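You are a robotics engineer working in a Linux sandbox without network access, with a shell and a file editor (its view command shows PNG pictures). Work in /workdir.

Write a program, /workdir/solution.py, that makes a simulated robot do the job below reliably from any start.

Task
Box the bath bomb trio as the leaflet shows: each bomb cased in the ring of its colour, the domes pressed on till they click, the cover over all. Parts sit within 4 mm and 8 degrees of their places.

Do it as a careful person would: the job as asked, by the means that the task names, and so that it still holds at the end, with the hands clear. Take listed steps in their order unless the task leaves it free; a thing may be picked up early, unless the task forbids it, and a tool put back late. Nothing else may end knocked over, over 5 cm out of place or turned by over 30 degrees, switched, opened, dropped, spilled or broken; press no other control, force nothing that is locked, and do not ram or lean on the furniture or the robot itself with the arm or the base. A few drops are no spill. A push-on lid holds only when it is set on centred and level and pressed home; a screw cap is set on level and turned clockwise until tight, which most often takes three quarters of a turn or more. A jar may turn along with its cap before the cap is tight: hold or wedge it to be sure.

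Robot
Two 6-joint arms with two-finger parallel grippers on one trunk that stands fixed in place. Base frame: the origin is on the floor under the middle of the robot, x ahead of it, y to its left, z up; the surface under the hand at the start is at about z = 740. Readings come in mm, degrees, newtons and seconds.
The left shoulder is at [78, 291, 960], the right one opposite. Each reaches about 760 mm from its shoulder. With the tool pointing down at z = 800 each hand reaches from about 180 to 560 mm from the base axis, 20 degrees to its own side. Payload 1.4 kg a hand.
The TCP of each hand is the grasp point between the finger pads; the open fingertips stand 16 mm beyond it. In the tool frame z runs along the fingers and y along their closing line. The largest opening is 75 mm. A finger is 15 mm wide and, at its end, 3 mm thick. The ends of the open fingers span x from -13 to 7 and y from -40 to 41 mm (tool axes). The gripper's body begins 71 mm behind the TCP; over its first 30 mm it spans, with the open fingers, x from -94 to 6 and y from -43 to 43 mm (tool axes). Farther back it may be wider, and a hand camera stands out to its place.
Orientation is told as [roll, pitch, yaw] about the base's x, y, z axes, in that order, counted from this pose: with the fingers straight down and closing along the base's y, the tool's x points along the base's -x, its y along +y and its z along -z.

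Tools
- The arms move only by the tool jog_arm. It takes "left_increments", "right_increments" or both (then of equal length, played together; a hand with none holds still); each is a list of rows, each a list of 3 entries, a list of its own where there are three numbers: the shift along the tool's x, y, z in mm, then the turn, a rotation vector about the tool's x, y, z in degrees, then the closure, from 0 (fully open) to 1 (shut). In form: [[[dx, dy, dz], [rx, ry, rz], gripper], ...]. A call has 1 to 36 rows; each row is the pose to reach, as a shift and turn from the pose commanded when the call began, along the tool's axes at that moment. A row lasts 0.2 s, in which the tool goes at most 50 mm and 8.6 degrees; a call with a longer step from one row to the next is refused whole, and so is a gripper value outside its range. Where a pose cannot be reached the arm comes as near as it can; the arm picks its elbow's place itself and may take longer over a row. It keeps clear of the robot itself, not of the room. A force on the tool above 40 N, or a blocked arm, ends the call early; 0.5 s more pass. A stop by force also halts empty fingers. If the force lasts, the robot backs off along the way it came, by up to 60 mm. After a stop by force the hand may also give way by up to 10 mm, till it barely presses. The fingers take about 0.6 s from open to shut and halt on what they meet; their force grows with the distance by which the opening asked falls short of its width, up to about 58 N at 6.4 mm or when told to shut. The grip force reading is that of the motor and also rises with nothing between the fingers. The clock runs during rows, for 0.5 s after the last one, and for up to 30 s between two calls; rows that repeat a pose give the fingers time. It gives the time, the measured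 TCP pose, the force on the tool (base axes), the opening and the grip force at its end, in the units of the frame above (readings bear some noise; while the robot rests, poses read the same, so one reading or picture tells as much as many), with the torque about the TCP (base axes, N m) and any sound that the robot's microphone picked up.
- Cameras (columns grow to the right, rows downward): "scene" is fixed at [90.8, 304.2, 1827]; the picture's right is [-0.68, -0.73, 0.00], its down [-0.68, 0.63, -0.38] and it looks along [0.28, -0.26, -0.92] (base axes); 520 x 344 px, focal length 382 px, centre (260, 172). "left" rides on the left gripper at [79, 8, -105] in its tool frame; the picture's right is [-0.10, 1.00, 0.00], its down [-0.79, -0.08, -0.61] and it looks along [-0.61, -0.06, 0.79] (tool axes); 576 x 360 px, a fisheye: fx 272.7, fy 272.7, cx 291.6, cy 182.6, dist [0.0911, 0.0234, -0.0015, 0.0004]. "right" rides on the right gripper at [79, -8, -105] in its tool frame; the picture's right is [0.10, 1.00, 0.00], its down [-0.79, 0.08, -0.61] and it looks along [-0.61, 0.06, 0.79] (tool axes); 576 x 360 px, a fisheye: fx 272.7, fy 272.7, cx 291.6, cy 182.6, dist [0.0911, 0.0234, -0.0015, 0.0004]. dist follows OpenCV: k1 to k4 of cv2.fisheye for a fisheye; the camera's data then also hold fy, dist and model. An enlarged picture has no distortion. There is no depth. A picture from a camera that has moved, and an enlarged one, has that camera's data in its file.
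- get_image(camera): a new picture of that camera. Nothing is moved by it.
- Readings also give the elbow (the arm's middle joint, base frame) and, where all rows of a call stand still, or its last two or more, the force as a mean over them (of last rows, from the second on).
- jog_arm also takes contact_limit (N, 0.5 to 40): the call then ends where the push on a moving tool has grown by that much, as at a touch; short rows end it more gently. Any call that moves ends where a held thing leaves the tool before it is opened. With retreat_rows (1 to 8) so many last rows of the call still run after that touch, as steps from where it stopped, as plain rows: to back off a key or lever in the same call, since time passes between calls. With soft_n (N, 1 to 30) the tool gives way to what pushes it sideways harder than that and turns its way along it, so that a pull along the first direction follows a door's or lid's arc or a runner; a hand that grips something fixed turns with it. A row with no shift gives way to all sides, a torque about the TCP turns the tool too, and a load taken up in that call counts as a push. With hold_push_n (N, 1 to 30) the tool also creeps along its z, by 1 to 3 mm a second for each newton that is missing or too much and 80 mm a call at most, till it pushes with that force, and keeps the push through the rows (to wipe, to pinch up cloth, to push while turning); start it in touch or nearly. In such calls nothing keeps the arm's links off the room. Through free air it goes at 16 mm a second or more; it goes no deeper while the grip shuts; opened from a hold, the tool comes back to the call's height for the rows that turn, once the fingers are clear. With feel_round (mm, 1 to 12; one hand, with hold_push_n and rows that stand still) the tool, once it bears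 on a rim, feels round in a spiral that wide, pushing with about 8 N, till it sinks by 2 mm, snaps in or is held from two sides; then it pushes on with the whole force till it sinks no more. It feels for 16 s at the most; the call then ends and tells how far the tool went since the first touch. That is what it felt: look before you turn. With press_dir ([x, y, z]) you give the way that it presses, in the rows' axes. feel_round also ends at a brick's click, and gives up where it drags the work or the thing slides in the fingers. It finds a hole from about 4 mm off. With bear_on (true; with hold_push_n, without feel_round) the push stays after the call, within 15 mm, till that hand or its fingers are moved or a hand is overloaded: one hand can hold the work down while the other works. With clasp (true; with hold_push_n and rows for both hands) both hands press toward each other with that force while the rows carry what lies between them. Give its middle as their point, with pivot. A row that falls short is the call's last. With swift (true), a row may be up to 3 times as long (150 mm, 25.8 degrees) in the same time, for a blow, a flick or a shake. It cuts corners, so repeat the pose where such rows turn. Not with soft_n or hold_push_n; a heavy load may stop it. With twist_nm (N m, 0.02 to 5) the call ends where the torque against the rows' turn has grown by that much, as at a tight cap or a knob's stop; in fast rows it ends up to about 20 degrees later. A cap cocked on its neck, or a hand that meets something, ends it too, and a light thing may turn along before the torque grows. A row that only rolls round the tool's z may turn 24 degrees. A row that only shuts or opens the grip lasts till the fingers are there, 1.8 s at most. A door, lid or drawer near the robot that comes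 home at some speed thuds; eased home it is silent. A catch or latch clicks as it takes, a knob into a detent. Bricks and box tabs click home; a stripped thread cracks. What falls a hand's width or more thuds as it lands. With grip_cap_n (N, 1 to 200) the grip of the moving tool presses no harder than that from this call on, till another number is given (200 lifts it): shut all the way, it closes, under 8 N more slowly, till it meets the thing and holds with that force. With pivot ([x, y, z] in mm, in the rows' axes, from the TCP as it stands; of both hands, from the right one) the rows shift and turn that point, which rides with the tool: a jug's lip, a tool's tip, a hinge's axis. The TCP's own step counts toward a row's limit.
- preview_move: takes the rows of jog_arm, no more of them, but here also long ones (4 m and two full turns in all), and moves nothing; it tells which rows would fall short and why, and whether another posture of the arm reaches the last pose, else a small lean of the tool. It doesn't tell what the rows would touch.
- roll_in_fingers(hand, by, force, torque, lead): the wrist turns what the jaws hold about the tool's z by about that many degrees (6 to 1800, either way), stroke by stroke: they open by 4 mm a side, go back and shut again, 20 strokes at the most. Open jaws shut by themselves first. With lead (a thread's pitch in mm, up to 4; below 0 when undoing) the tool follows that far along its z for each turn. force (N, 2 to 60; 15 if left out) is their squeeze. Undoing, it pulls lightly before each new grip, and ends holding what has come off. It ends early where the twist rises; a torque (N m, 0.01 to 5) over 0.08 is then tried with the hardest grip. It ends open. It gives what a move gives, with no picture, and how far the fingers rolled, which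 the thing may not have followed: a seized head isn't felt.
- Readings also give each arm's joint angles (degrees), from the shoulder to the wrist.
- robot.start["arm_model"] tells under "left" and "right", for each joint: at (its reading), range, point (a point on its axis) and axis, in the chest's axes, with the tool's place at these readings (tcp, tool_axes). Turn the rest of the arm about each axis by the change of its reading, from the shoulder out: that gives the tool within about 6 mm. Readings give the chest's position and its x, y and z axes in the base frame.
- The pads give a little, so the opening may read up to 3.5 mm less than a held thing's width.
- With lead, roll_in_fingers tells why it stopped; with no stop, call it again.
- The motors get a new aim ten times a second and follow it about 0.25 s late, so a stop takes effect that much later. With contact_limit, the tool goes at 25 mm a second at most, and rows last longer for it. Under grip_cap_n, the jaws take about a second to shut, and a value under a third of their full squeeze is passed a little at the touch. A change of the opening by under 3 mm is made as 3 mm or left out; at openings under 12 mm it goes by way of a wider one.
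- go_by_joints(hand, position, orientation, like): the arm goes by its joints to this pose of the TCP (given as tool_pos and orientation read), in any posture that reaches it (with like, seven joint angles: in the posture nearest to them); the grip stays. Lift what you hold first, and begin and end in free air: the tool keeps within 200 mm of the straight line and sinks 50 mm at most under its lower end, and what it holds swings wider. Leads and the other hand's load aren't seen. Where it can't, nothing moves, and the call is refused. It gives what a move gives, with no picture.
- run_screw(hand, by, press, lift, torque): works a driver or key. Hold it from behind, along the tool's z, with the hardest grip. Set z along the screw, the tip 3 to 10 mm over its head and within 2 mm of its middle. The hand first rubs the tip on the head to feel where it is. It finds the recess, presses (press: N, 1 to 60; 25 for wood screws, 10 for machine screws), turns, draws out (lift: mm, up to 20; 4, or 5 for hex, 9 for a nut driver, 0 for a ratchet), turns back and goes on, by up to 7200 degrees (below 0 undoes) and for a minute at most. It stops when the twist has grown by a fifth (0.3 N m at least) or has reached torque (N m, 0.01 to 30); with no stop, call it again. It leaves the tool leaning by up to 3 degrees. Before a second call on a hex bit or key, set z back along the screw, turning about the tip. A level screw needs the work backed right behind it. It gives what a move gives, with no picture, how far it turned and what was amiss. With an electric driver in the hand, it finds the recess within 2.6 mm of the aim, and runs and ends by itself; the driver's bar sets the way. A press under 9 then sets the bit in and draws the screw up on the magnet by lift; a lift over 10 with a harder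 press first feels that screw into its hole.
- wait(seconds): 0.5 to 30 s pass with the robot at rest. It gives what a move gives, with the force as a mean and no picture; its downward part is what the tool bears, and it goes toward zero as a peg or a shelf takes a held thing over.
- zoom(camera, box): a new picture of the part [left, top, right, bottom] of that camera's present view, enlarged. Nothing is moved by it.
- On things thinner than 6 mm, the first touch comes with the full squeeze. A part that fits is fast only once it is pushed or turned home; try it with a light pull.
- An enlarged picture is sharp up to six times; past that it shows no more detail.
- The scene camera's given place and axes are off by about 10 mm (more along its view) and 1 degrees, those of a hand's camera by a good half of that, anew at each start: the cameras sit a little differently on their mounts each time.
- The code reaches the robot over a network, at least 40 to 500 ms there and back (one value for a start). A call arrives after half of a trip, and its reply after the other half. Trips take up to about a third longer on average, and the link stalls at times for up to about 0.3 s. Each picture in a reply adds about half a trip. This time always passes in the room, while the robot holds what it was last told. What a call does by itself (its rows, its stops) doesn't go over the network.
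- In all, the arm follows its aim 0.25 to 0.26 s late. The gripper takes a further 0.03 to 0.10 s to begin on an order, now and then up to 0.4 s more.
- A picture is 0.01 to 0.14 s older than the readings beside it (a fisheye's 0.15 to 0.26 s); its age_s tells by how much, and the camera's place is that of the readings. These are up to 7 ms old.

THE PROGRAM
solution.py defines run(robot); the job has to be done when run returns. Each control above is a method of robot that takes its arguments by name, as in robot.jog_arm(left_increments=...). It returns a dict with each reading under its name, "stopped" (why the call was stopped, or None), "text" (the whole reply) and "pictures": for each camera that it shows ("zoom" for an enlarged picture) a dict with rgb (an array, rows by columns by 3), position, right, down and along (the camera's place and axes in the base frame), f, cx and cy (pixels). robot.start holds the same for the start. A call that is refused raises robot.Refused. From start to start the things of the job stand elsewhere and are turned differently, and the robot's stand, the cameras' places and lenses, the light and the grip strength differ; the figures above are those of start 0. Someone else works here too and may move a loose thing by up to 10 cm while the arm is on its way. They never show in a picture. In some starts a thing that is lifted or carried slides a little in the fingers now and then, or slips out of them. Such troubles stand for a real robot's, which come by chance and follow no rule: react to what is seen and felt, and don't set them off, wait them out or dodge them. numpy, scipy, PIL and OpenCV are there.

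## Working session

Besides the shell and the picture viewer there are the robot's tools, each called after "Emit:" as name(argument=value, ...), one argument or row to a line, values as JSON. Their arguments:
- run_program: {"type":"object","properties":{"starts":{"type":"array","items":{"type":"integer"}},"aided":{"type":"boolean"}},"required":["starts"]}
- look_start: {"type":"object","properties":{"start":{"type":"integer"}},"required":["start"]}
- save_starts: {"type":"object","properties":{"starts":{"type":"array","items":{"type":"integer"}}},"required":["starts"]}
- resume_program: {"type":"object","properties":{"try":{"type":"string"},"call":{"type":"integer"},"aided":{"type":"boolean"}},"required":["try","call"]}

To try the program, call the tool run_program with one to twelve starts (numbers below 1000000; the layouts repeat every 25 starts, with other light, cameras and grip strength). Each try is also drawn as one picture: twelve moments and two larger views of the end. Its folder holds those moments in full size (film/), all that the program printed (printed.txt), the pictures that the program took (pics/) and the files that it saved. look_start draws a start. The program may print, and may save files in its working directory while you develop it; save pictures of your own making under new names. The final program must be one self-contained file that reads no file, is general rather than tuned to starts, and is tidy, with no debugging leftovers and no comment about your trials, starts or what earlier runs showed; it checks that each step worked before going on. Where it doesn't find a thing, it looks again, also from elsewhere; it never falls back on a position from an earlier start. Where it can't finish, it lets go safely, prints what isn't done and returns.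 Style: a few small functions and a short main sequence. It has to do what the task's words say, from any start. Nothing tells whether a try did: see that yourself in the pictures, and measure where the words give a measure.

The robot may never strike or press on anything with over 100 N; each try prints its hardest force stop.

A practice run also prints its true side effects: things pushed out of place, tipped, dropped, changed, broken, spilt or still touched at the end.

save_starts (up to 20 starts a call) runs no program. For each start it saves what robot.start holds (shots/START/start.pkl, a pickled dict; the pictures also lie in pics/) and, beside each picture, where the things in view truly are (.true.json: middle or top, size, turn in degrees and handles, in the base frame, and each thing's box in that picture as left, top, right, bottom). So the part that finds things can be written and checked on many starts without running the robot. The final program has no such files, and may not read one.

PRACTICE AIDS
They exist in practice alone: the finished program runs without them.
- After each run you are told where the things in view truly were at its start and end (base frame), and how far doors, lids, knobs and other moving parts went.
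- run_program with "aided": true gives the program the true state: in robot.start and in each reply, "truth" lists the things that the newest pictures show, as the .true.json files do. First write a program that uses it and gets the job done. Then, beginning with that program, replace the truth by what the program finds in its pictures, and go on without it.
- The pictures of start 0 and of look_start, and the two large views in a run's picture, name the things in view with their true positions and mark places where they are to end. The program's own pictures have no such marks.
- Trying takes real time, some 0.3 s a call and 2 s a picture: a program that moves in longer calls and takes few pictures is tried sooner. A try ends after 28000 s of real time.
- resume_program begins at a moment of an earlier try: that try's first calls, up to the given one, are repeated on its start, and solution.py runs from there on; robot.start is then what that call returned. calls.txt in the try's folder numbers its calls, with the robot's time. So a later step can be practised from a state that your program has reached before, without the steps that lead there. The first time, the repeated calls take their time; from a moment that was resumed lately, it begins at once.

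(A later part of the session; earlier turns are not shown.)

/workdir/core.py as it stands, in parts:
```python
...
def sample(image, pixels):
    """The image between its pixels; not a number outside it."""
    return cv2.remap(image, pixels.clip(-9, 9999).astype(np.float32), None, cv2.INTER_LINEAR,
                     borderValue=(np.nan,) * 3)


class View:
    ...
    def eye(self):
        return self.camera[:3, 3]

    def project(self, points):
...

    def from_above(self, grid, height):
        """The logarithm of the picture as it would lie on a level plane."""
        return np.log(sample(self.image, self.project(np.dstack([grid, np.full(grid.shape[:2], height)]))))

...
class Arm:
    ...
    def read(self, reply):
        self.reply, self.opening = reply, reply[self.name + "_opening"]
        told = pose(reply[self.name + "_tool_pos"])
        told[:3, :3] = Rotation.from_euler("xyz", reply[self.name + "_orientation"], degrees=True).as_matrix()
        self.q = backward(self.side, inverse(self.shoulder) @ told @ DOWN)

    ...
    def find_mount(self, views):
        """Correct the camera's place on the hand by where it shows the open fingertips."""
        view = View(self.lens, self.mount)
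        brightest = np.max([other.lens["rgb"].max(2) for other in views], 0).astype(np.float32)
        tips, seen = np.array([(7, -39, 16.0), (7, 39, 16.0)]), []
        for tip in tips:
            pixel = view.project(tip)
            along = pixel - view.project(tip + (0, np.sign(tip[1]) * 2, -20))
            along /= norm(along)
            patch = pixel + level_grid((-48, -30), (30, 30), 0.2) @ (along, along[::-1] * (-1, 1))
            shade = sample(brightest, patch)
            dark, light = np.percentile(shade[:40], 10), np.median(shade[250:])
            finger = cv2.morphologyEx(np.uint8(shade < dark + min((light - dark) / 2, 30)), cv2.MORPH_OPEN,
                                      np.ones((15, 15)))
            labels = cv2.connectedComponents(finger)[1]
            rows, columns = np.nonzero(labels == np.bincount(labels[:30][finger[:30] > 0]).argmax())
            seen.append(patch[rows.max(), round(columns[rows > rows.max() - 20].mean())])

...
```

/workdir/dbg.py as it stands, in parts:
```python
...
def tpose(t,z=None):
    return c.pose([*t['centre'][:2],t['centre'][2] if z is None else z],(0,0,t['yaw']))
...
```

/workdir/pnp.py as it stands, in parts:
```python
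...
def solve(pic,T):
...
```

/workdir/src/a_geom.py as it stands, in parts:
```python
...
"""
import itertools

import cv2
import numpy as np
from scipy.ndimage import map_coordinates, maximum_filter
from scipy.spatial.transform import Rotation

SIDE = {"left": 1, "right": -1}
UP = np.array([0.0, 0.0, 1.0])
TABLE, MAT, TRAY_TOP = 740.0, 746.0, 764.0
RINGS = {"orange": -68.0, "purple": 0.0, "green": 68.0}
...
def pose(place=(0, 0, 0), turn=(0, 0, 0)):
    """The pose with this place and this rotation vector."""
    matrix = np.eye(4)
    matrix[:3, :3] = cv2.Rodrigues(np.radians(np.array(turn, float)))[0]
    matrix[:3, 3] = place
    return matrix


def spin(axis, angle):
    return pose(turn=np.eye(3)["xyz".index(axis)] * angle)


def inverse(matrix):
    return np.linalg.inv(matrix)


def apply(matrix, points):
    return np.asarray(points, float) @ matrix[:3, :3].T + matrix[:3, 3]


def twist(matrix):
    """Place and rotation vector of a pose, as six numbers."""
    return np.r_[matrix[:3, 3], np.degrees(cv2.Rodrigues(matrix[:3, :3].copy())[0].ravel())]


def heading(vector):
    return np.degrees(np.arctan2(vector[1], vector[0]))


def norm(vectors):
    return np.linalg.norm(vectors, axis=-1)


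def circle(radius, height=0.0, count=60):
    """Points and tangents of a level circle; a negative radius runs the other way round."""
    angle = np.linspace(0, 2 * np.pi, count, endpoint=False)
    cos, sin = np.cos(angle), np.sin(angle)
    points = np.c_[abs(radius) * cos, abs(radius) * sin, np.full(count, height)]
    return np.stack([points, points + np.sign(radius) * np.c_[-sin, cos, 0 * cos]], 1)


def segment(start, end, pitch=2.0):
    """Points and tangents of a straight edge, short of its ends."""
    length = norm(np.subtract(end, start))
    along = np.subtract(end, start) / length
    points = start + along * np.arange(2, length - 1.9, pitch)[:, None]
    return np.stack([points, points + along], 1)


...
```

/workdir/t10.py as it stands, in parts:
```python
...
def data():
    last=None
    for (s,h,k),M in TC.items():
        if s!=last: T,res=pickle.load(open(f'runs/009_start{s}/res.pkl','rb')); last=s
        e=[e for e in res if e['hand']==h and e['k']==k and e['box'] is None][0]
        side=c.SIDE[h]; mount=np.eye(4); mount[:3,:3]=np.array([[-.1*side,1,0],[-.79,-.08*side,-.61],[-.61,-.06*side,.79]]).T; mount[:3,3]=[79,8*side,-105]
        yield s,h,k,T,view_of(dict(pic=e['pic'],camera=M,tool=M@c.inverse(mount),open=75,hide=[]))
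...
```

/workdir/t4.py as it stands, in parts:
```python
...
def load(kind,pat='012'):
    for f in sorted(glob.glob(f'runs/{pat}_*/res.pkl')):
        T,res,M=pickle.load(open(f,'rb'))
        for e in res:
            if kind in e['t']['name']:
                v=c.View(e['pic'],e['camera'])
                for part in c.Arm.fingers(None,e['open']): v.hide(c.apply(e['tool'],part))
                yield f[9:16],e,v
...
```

```bash
cd /workdir && mkdir -p old && cp core.py old/core1.py && cp -r src old/src1 && cat build.py && python3 - <<'E'
import pickle,numpy as np
P=[]
for s in range(25):
    r=pickle.load(open(f'shots/{s}/start.pkl','rb')); P.append(r['left_tool_pos']+r['right_tool_pos']+r['left_orientation']+r['right_orientation']+[r['left_opening'],r['right_opening']])
print(np.min(P,0),np.max(P,0))
E
python3 - <<'E'
s=open('src/a_geom.py').read()
s=s.replace('''import itertools

import cv2
import numpy as np
from scipy.ndimage import map_coordinates, maximum_filter
''','''from dataclasses import dataclass

import cv2
import numpy as np
from scipy.ndimage import distance_transform_edt, map_coordinates, maximum_filter
from scipy.spatial import cKDTree
''')
s=s.replace('''UP = np.array([0.0, 0.0, 1.0])
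TABLE, MAT, TRAY_TOP = 740.0, 746.0, 764.0''','''MAT, TRAY_TOP = 746.0, 764.0''')
s=s.replace('''def circle(radius''','''def raised(place, height):
    return pose((0, 0, height)) @ place


def turned(place, yaw):
    """The pose turned about its own z axis, till its x axis points toward this heading."""
    return place @ spin("z", heading(spin("z", yaw)[:3, 0] @ place[:3, :3]))


def levelled(place, height):
    return pose((*place[:2, 3], height), (0, 0, heading(place[:, 0])))


def tilt(place):
    return np.degrees(np.arccos(min(place[2, 2], 1)))


def grid(*axes):
    return np.stack(np.meshgrid(*axes, indexing="ij"), -1)


def circle(radius''')
open('src/a_geom.py','w').write(s)

s=open('src/b_view.py').read()
a=s.index('    def from_above'); 
s=s[:a]+'''    def from_above(self, height):
        """The logarithm of the picture as it would lie on a level plane over the table."""
        return np.log(sample(self.image, self.project(np.dstack([TABLE, np.full(TABLE.shape[:2], height)]))))

    def slide(self, point, height):
        """The point at this height that looks the same from here."""
        return self.eye + (point - self.eye) * (height - self.eye[2]) / (point[2] - self.eye[2])

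    def across(self, curve):
        """A curve's pixels, a step of 1 mm to its left, and the steps that shifts along x, y and z make."""
        pixels = self.project(curve)
        tangent = pixels[:, 1] - pixels[:, 0]
        shifts = self.project(curve[:, :1] + np.eye(3)) - pixels[:, :1]
        scale = np.sqrt((shifts ** 2).sum((1, 2)) / 2) / (norm(tangent) + 1e-9)
        return pixels[:, :1], (tangent[:, ::-1] * (1, -1) * scale[:, None])[:, None], shifts

    def likeness(self, curve, colours, offsets):
        """How well the curve lies on edges when it is shifted by each of these offsets."""
        pixels, left, shifts = self.across(curve)
        pixels = pixels + offsets @ shifts
        rise = np.log(sample(self.image, pixels + 1.1 * left) / sample(self.image, pixels - 1.1 * left))
        return np.nan_to_num(strength_of(rise, colours)).clip(0, 0.7).mean(0)

    def edges(self, curve, colours, reach):
        """Look across a curve for the step whose colour is stronger on its left.

        Gives each point's way to the step in mm, the step's strength, and how a shift of the
        point shortens that way."""
        pixels, left, shifts = self.across(curve)
        pitch = max(0.1, 0.3 / np.median(norm(left)))
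        steps = np.arange(-int(reach / pitch) - 8, int(reach / pitch) + 9) * pitch
        profile = sample(self.image, pixels + left * steps[:, None])
        light = np.nan_to_num(profile, nan=100).mean((1, 2), keepdims=True)
        hue_only = abs(colours.sum(1))[:, None, None] < 1e-6
        rise = cv2.filter2D(np.where(hue_only, np.log(profile), profile / light), -1, STEP)[:, 7:-7]
        rise = strength_of(rise, colours)
        seen = np.isfinite(rise[:, rise.shape[1] // 2])
        rise = np.nan_to_num(rise)
        best = (rise * (1 - 0.4 * (steps[7:-7] / reach) ** 2)).argmax(1).clip(1, rise.shape[1] - 2)
        before, peak, after = (rise[np.arange(len(best)), best + k] for k in (-1, 0, 1))
        fraction = ((before - after) / np.minimum(2 * (before + after - 2 * peak), -1e-6)).clip(-1, 1)
        return (steps[7 + best] + fraction * pitch, np.where(seen, peak, np.nan),
                (shifts * left).sum(2) / (norm(left) ** 2 + 1e-9))


def strength_of(rise, colours):
    return (rise * colours[:, None, :3]).sum(2) + norm(rise) * colours[:, 3:]


def traced(view, outline, place):
    """The curve of a thing's outline as the view would show it, and the colour of each point's edge."""
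    parts = outline(apply(inverse(place), view.eye))
    return (apply(place, np.concatenate([points for points, _ in parts])),
            np.concatenate([np.tile(colour, (len(points), 1)) for points, colour in parts]))


def fit(view, outline, start, freedom, reaches):
    """Move an outline onto the view's edges; gives the share of it that lies on an edge, and its pose."""
    place = start
    stiffness = np.diag(1 / np.square(freedom))
    for reach in reaches:
        curve, colours = traced(view, outline, place)
        way, strength, pull = view.edges(curve, colours, reach)
        design = np.c_[pull, np.radians(np.cross(curve[:, 0] - place[:3, 3], pull))]
        so_far = np.r_[place[:3, 3] - start[:3, 3], twist(place @ inverse(start))[3:]]
        step = np.zeros(6)
        for slack in reach * np.array([1, 0.6, 0.4, 0.25, 0.2, 0.2]):
            weight = np.nan_to_num(strength).clip(0, 1) / (1 + ((way - design @ step) / slack) ** 2) ** 2 / slack ** 2
            step = np.linalg.solve(design.T * weight @ design + stiffness,
                                   design.T * weight @ way - stiffness @ so_far)
        place = pose(place[:3, 3] + step[:3], step[3:]) @ pose(-place[:3, 3]) @ place
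    seen = np.isfinite(strength)
    good = (strength[seen] > 0.4) & (abs(way - design @ step)[seen] < 0.45)
    return good.sum() / max(seen.sum(), 0.25 * len(seen)), place


def locate(view, outline, guess, freedom, spread):
    """The best fit of an outline from the likeliest places within so many mm of a guess."""
    sight = guess[:3, 3] - view.eye
    axes = np.linalg.svd(sight[None])[2]
    aside = np.arange(-spread, spread + 0.1, 1.5)
    depths = 0.035 * norm(sight) * np.arange(-9, 10)
    offsets = grid(depths[abs(depths) <= spread], aside, aside).reshape(-1, 3) @ axes
    curve, colours = traced(view, outline, guess)
    likeness = view.likeness(curve[::3], colours[::3], offsets)
    fits = [fit(view, outline, guess, freedom, (4, 2.5, 1.5, 1, 1))]
    while len(fits) < 5 and max(score for score, _ in fits) < 0.9:
        offset = offsets[likeness.argmax()]
        likeness[norm(offsets - offset) < 3] = 0
        fits.append(fit(view, outline, pose(offset) @ guess, freedom, (2 + len(fits) % 2 * 4, 4, 2.5, 1.5, 1, 1)))
    return max(fits, key=lambda found: found[0])
'''
s=s.replace('''STEP = ''','''TABLE = grid(np.arange(130.0, 800, 2), np.arange(-700.0, 700, 2))    # the places that are searched
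STEP = ''')
open('src/b_view.py','w').write(s)
E
cat > src/c_things.py <<'E'

# ---------------------------------------------------------------- the things

# What marks an edge: the weights of a step in red, green and blue, and of a step of any kind.
BRIGHT = np.array([0.7, 0.7, 0.7, 0])
ANY = np.array([0, 0, 0, 2.5])
GOLD = np.array([1.5, 1.5, -3, 0])
RIBBON = np.array([2.4, -0.7, -1.7, 0])
HUES = {"orange": np.array([2.5, -1, -1.5, 0]), "purple": np.array([1.5, -3, 1.5, 0]),
        "green": np.array([-0.5, 2.5, -2, 0])}
# The logarithms of red over green and of green over blue.
TINTS = {"orange": (0.43, 0.75), "purple": (0.32, -0.36), "green": (-0.19, 0.6), "orange bomb": (0.54, 1.05),
         "purple bomb": (0.35, -0.45), "green bomb": (-0.2, 0.7), "ribbon": (0.85, 1.1), "mat": (-0.27, 0.05)}


def facing(curve, eye, limit):
    """The part of a level circle on the eye's side; with the eye mirrored, the far part."""
    return curve[curve[:, 0, :2] @ eye[:2] > limit * norm(curve[0, 0, :2]) * norm(eye[:2])]


def tray_outline(eye):
    parts = [(circle(radius) + (offset, 0, 0), BRIGHT) for offset in RINGS.values() for radius in (32.15, -24.75)]
    for turn, out, half in ((0, 104, 36), (90, 36, 104), (180, 104, 36), (270, 36, 104)):
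        beyond = apply(spin("z", -turn), eye)[0] - out
        ledge, depth = (5, -18) if beyond > 5 else (5, -12) if -beyond < eye[2] * 5 / 12 else (0, 0)
        edge = segment((out + ledge, -half, depth), (out + ledge, half, depth), 4)
        parts.append((apply(spin("z", turn), edge), -1.5 * BRIGHT))
    return parts


def cup_outline(eye):
    return [(facing(circle(25.7, 0, 90), -eye, 0.3), ANY), (circle(-23.4, 0, 90), BRIGHT + ANY / 2),
            (facing(circle(25.7, 0, 45), eye, 0.3), ANY * 1.5)]


def dome_outline(eye):
    return [(facing(circle(29.4, 0, 120), eye, 0.2), GOLD), (facing(circle(-29.4, 5, 120), eye, 0.2), GOLD),
            (facing(circle(29.4, 5, 120), -eye, 0.2), GOLD * 1.5)]


def bomb_outline(colour):
    def outline(eye):
        share = 22.45 / norm(eye)
        toward = spin("z", heading(eye)) @ spin("y", np.degrees(np.arccos(eye[2] / norm(eye))))
        return [(apply(toward, circle(22.45 * np.sqrt(1 - share ** 2), 22.45 * share, 90)), HUES[colour])]
    return outline


def cover_outline(eye):
    edges = []
    for turn, end, first in ((0, 108, 45), (180, 108, 45), (90, 40, 18), (270, 40, 18)):
        corners = [(first, -8, 66), (end, -8, 66), (end, 8, 66), (first, 8, 66)]
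        if apply(spin("z", -turn), eye)[0] > end + 15:
            corners[2:2] = [(end, -8, 0), (end, 8, 0)]
        edges += [apply(spin("z", turn), segment(*ends)) for ends in zip(corners, corners[1:])]
    return [(edge, RIBBON) for edge in edges]


def lathed(*profile):
    return np.concatenate([circle(radius, height, 20)[:, 0] for radius, height in profile])


def block(length, width, low, high):
    axes = [np.linspace(a, b, int((b - a) / 9) + 2) for a, b in ((-length, length), (-width, width), (low, high))]
    return grid(*axes).reshape(-1, 3)


@dataclass
class Kind:
    """What the things of one kind look like and how they are handled. Heights are those of the origin."""
    outline: object
    body: np.ndarray    # points that fill out its shape
    freedom: tuple      # how far a fit may shift and turn it
    rest: float         # over the mat, when it stands there
    seat: float         # over the tray's top, when it is in its place
    entry: float        # over its seat, where it first meets what holds it
    release: float      # over its seat, where the fingers open
    pinch: float        # the grip's height over the origin
    widths: dict        # the opening that it fills, by the turn of the grip


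ROUND, BALL, BOX = (10, 10, 10, 6, 6, 0.1), (10, 10, 10, 0.01, 0.01, 0.01), (12, 12, 12, 4, 4, 5)
TRAY_BODY = block(109, 41, -18, 0)
BOMB_BODY = lathed((8, -22), (19, -14), (23.5, 0), (21, 10), (15, 18), (6, 23))
KINDS = {
    "cup": Kind(cup_outline, lathed((14, -28), (25, -16), (28, -8), (28, 1)), ROUND, 28, 16, 2, -1.5, -4, {0: 52}),
    "dome": Kind(dome_outline, lathed((30.5, -3), (30.5, 6), (27, 15), (20, 24), (8, 31)), ROUND,
                 2.3, 13.3, 5, -2, 8.5, {0: 57}),
    "cover": Kind(cover_outline, np.r_[block(108, 40, 0, 66), block(36, 10, 66, 84)], BOX,
                  0, -12, 12, -1, 76, {0: 20, 90: 71}),
    **{f"{colour} bomb": Kind(bomb_outline(colour), BOMB_BODY, BALL, 22.5, 14, 11, 11, 1, {0: 44}) for colour in RINGS},
}


@dataclass(eq=False)
class Thing:
    name: str
    place: np.ndarray

    @property
    def kind(self):
        return KINDS[self.name]

    @property
    def body(self):
        return apply(self.place, self.kind.body)


# ---------------------------------------------------------------- finding things from above

NEAR = grid(np.arange(-120, 121, 2), np.arange(-120, 121, 2)) @ (1, 1j)    # a filter's places, as complex numbers


def tint(above, name, spread=0.16):
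    """How well each pixel has this tint, from 0 to 1."""
    red, green, blue = np.moveaxis(above, -1, 0)
    red_green, green_blue = TINTS[name]
    return np.exp(-((red - green - red_green) ** 2 + (green - blue - green_blue) ** 2 / 4) / (2 * spread ** 2))


def mean_over(image, weights):
    """The weighted mean round each pixel; what isn't seen counts as nothing."""
    return cv2.filter2D(np.nan_to_num(image), -1, weights / abs(weights).sum(), borderType=cv2.BORDER_CONSTANT)


def band(inner, outer):
    return (abs(NEAR) >= inner) & (abs(NEAR) <= outer)


def peaks(scores, least):
    """The cells that score best in their neighbourhood, the best first."""
    cells = np.argwhere((scores == maximum_filter(scores, 25)) & (scores > least))
    return sorted(map(tuple, cells), key=lambda cell: -scores[cell])


def spot_tray(view):
    """The likeliest pose of three coloured rings in a row, or None."""
    above = view.from_above(TRAY_TOP)
    bright = (above.mean(2) - 4.1).clip(0, 0.4) / 0.4
    rings = {}
    for colour in RINGS:
        coloured = tint(above, colour) * bright
        rings[colour] = np.max([mean_over(coloured, band(25 * size, 31 * size)) - mean_over(coloured, band(0, 21 * size))
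                                - mean_over(coloured, band(35 * size, 41 * size)) for size in (0.88, 1, 1.13)], 0)
    best, found = 0.0, None
    arms = np.concatenate([circle(radius / 2, count=120)[:, 0, :2] for radius in range(58, 80, 2)])
    for cell in peaks(rings["purple"], 0.05):
        scores = rings["purple"][cell] + sum(map_coordinates(rings[colour], (cell + way * arms).T, order=1)
                                             for colour, way in (("green", 1), ("orange", -1)))
        if scores.max() > best:
            best, arm = scores.max(), arms[scores.argmax()]
            sight = np.r_[TABLE[cell], TRAY_TOP] - view.eye
            found = pose(view.eye + sight * 34 / norm(arm), (0, 0, heading(arm)))
    return found


def spot_bombs(view):
    above = view.from_above(MAT + 22)
    for colour in RINGS:
        coloured = tint(above, f"{colour} bomb", 0.18)
        for cell in peaks(mean_over(coloured, band(0, 20)) - mean_over(coloured, band(36, 46)), 0.4)[:2]:
            yield [Thing(f"{colour} bomb", pose((*TABLE[cell], MAT + 22)))]


def spot_cases(view):
    """Round things, each as a cup and as a dome."""
    above = view.from_above(MAT + 15)
    slopes = np.nan_to_num(cv2.Sobel(above, -1, 0, 1) + 1j * cv2.Sobel(above, -1, 1, 0)) / 8
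    grain = (slopes ** 2).sum(2) / ((abs(slopes) ** 2).sum(2) + 0.03 ** 2)
    radial = band(22, 33) * np.exp(2j * np.angle(NEAR))
    for cell in peaks(mean_over(grain.real, radial.real) + mean_over(grain.imag, radial.imag), 0.6)[:12]:
        point = np.r_[TABLE[cell], MAT + 15]
        yield [Thing(name, pose(view.slide(point, MAT + KINDS[name].rest))) for name in ("cup", "dome")]


def spot_covers(view):
    ribbon = tint(view.from_above(MAT + 66), "ribbon", 0.2)
    scores = []
    for yaw in range(0, 180, 5):
        local = NEAR * np.exp(-1j * np.radians(yaw))
        along, aside = abs(local.real), abs(local.imag)
        cross = (along < 108) & (aside < 8) | (along < 8) & (aside < 40)
        beside = (along > 14) & (along < 130) & (aside > 14) & (aside < 40) | (along > 114) & (aside < 14)
        scores.append(mean_over(ribbon, cross / cross.sum() - beside / beside.sum()) * 2)
    for cell in peaks(np.max(scores, 0), 0.3)[:2]:
        yield [Thing("cover", pose((*TABLE[cell], MAT), (0, 0, 5 * np.argmax(scores, 0)[cell])))]

E
sed -i 's/level_grid((-48, -30), (30, 30), 0.2)/grid(np.arange(-48, 30, 0.2), np.arange(-30, 30, 0.2))/' src/d_arm.py
python3 build.py && cat > t11.py <<'E'
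from t10 import *
import time
R={}
for s,h,k,T,v in data():
    tray=tpose([t for t in T if 'tray' in t['name']][0]); t0=time.time()
    for nm,f,keys in(('bomb',c.spot_bombs,('small',)),('case',c.spot_cases,('cup','dome')),('cover',c.spot_covers,('cover',))):
        C=[x[0] for x in f(v)]; used=set()
        for t in T:
            if not any(k in t['name'] for k in keys): continue
            p=np.array(t['centre']); pix=v.project(p+c.circle(30,0,12)[:,0]); vis=np.isfinite(c.sample(v.image,pix[None])[0,:,0]).mean()
            ang=np.degrees(np.arctan2(c.norm((p-v.eye)[:2]),v.eye[2]-p[2]))
            hit=[i for i,x in enumerate(C) if c.norm(x.place[:2,3]-p[:2])<35]; used|=set(hit)
            if vis==1: R.setdefault((nm,int(ang//10)),[]).append(len(hit)>0)
            if vis==1 and not hit and ang<50: print('miss',s,h,k,t['name'],t['centre'],int(ang))
        R.setdefault((nm,99),[]).extend([1 for i,x in enumerate(C) if i not in used and (abs(c.apply(c.inverse(tray),x.place[:3,3])[:2])>(125,55)).any()])
print(time.time()-t0,{k:(sum(r),len(r)) for k,r in sorted(R.items())})
E
python3 t11.py
```

```text
import glob
def build():
    s=''.join(open(f).read() for f in sorted(glob.glob('/workdir/src/*.py')))
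    open('/workdir/core.py','w').write(s); return s
if __name__=='__main__': build()
[ 2.222e+02  4.690e+01  9.606e+02  2.480e+02 -4.849e+02  9.593e+02
 -1.500e+00 -1.800e+00 -1.200e+00 -4.000e-01 -1.500e+00 -9.000e-01
  7.490e+01  7.490e+01] [ 3.3970e+02  5.0850e+02  1.0284e+03  3.3560e+02 -5.5000e+00  1.0285e+03
  7.0000e-01  2.0000e+00  1.0000e+00  1.4000e+00  2.3000e+00  1.2000e+00
  7.5100e+01  7.5100e+01]
miss 0 right 0 ribboned cover [552.0, -366.0, 788.0] 47
miss 23 right 3 case dome [485.0, -379.0, 756.0] 43
0.748176097869873 {('bomb', 0): (1, 1), ('bomb', 1): (3, 3), ('bomb', 2): (11, 11), ('bomb', 3): (14, 14), ('bomb', 4): (19, 19), ('bomb', 5): (22, 22), ('bomb', 6): (16, 16), ('bomb', 99): (7, 7), ('case', 1): (10, 10), ('case', 2): (20, 20), ('case', 3): (28, 28), ('case', 4): (49, 50), ('case', 5): (23, 36), ('case', 6): (24, 35), ('case', 7): (0, 1), ('case', 99): (215, 215), ('cover', 3): (1, 1), ('cover', 4): (4, 5), ('cover', 5): (4, 6), ('cover', 6): (9, 12), ('cover', 7): (0, 2), ('cover', 99): (2, 2)}
```

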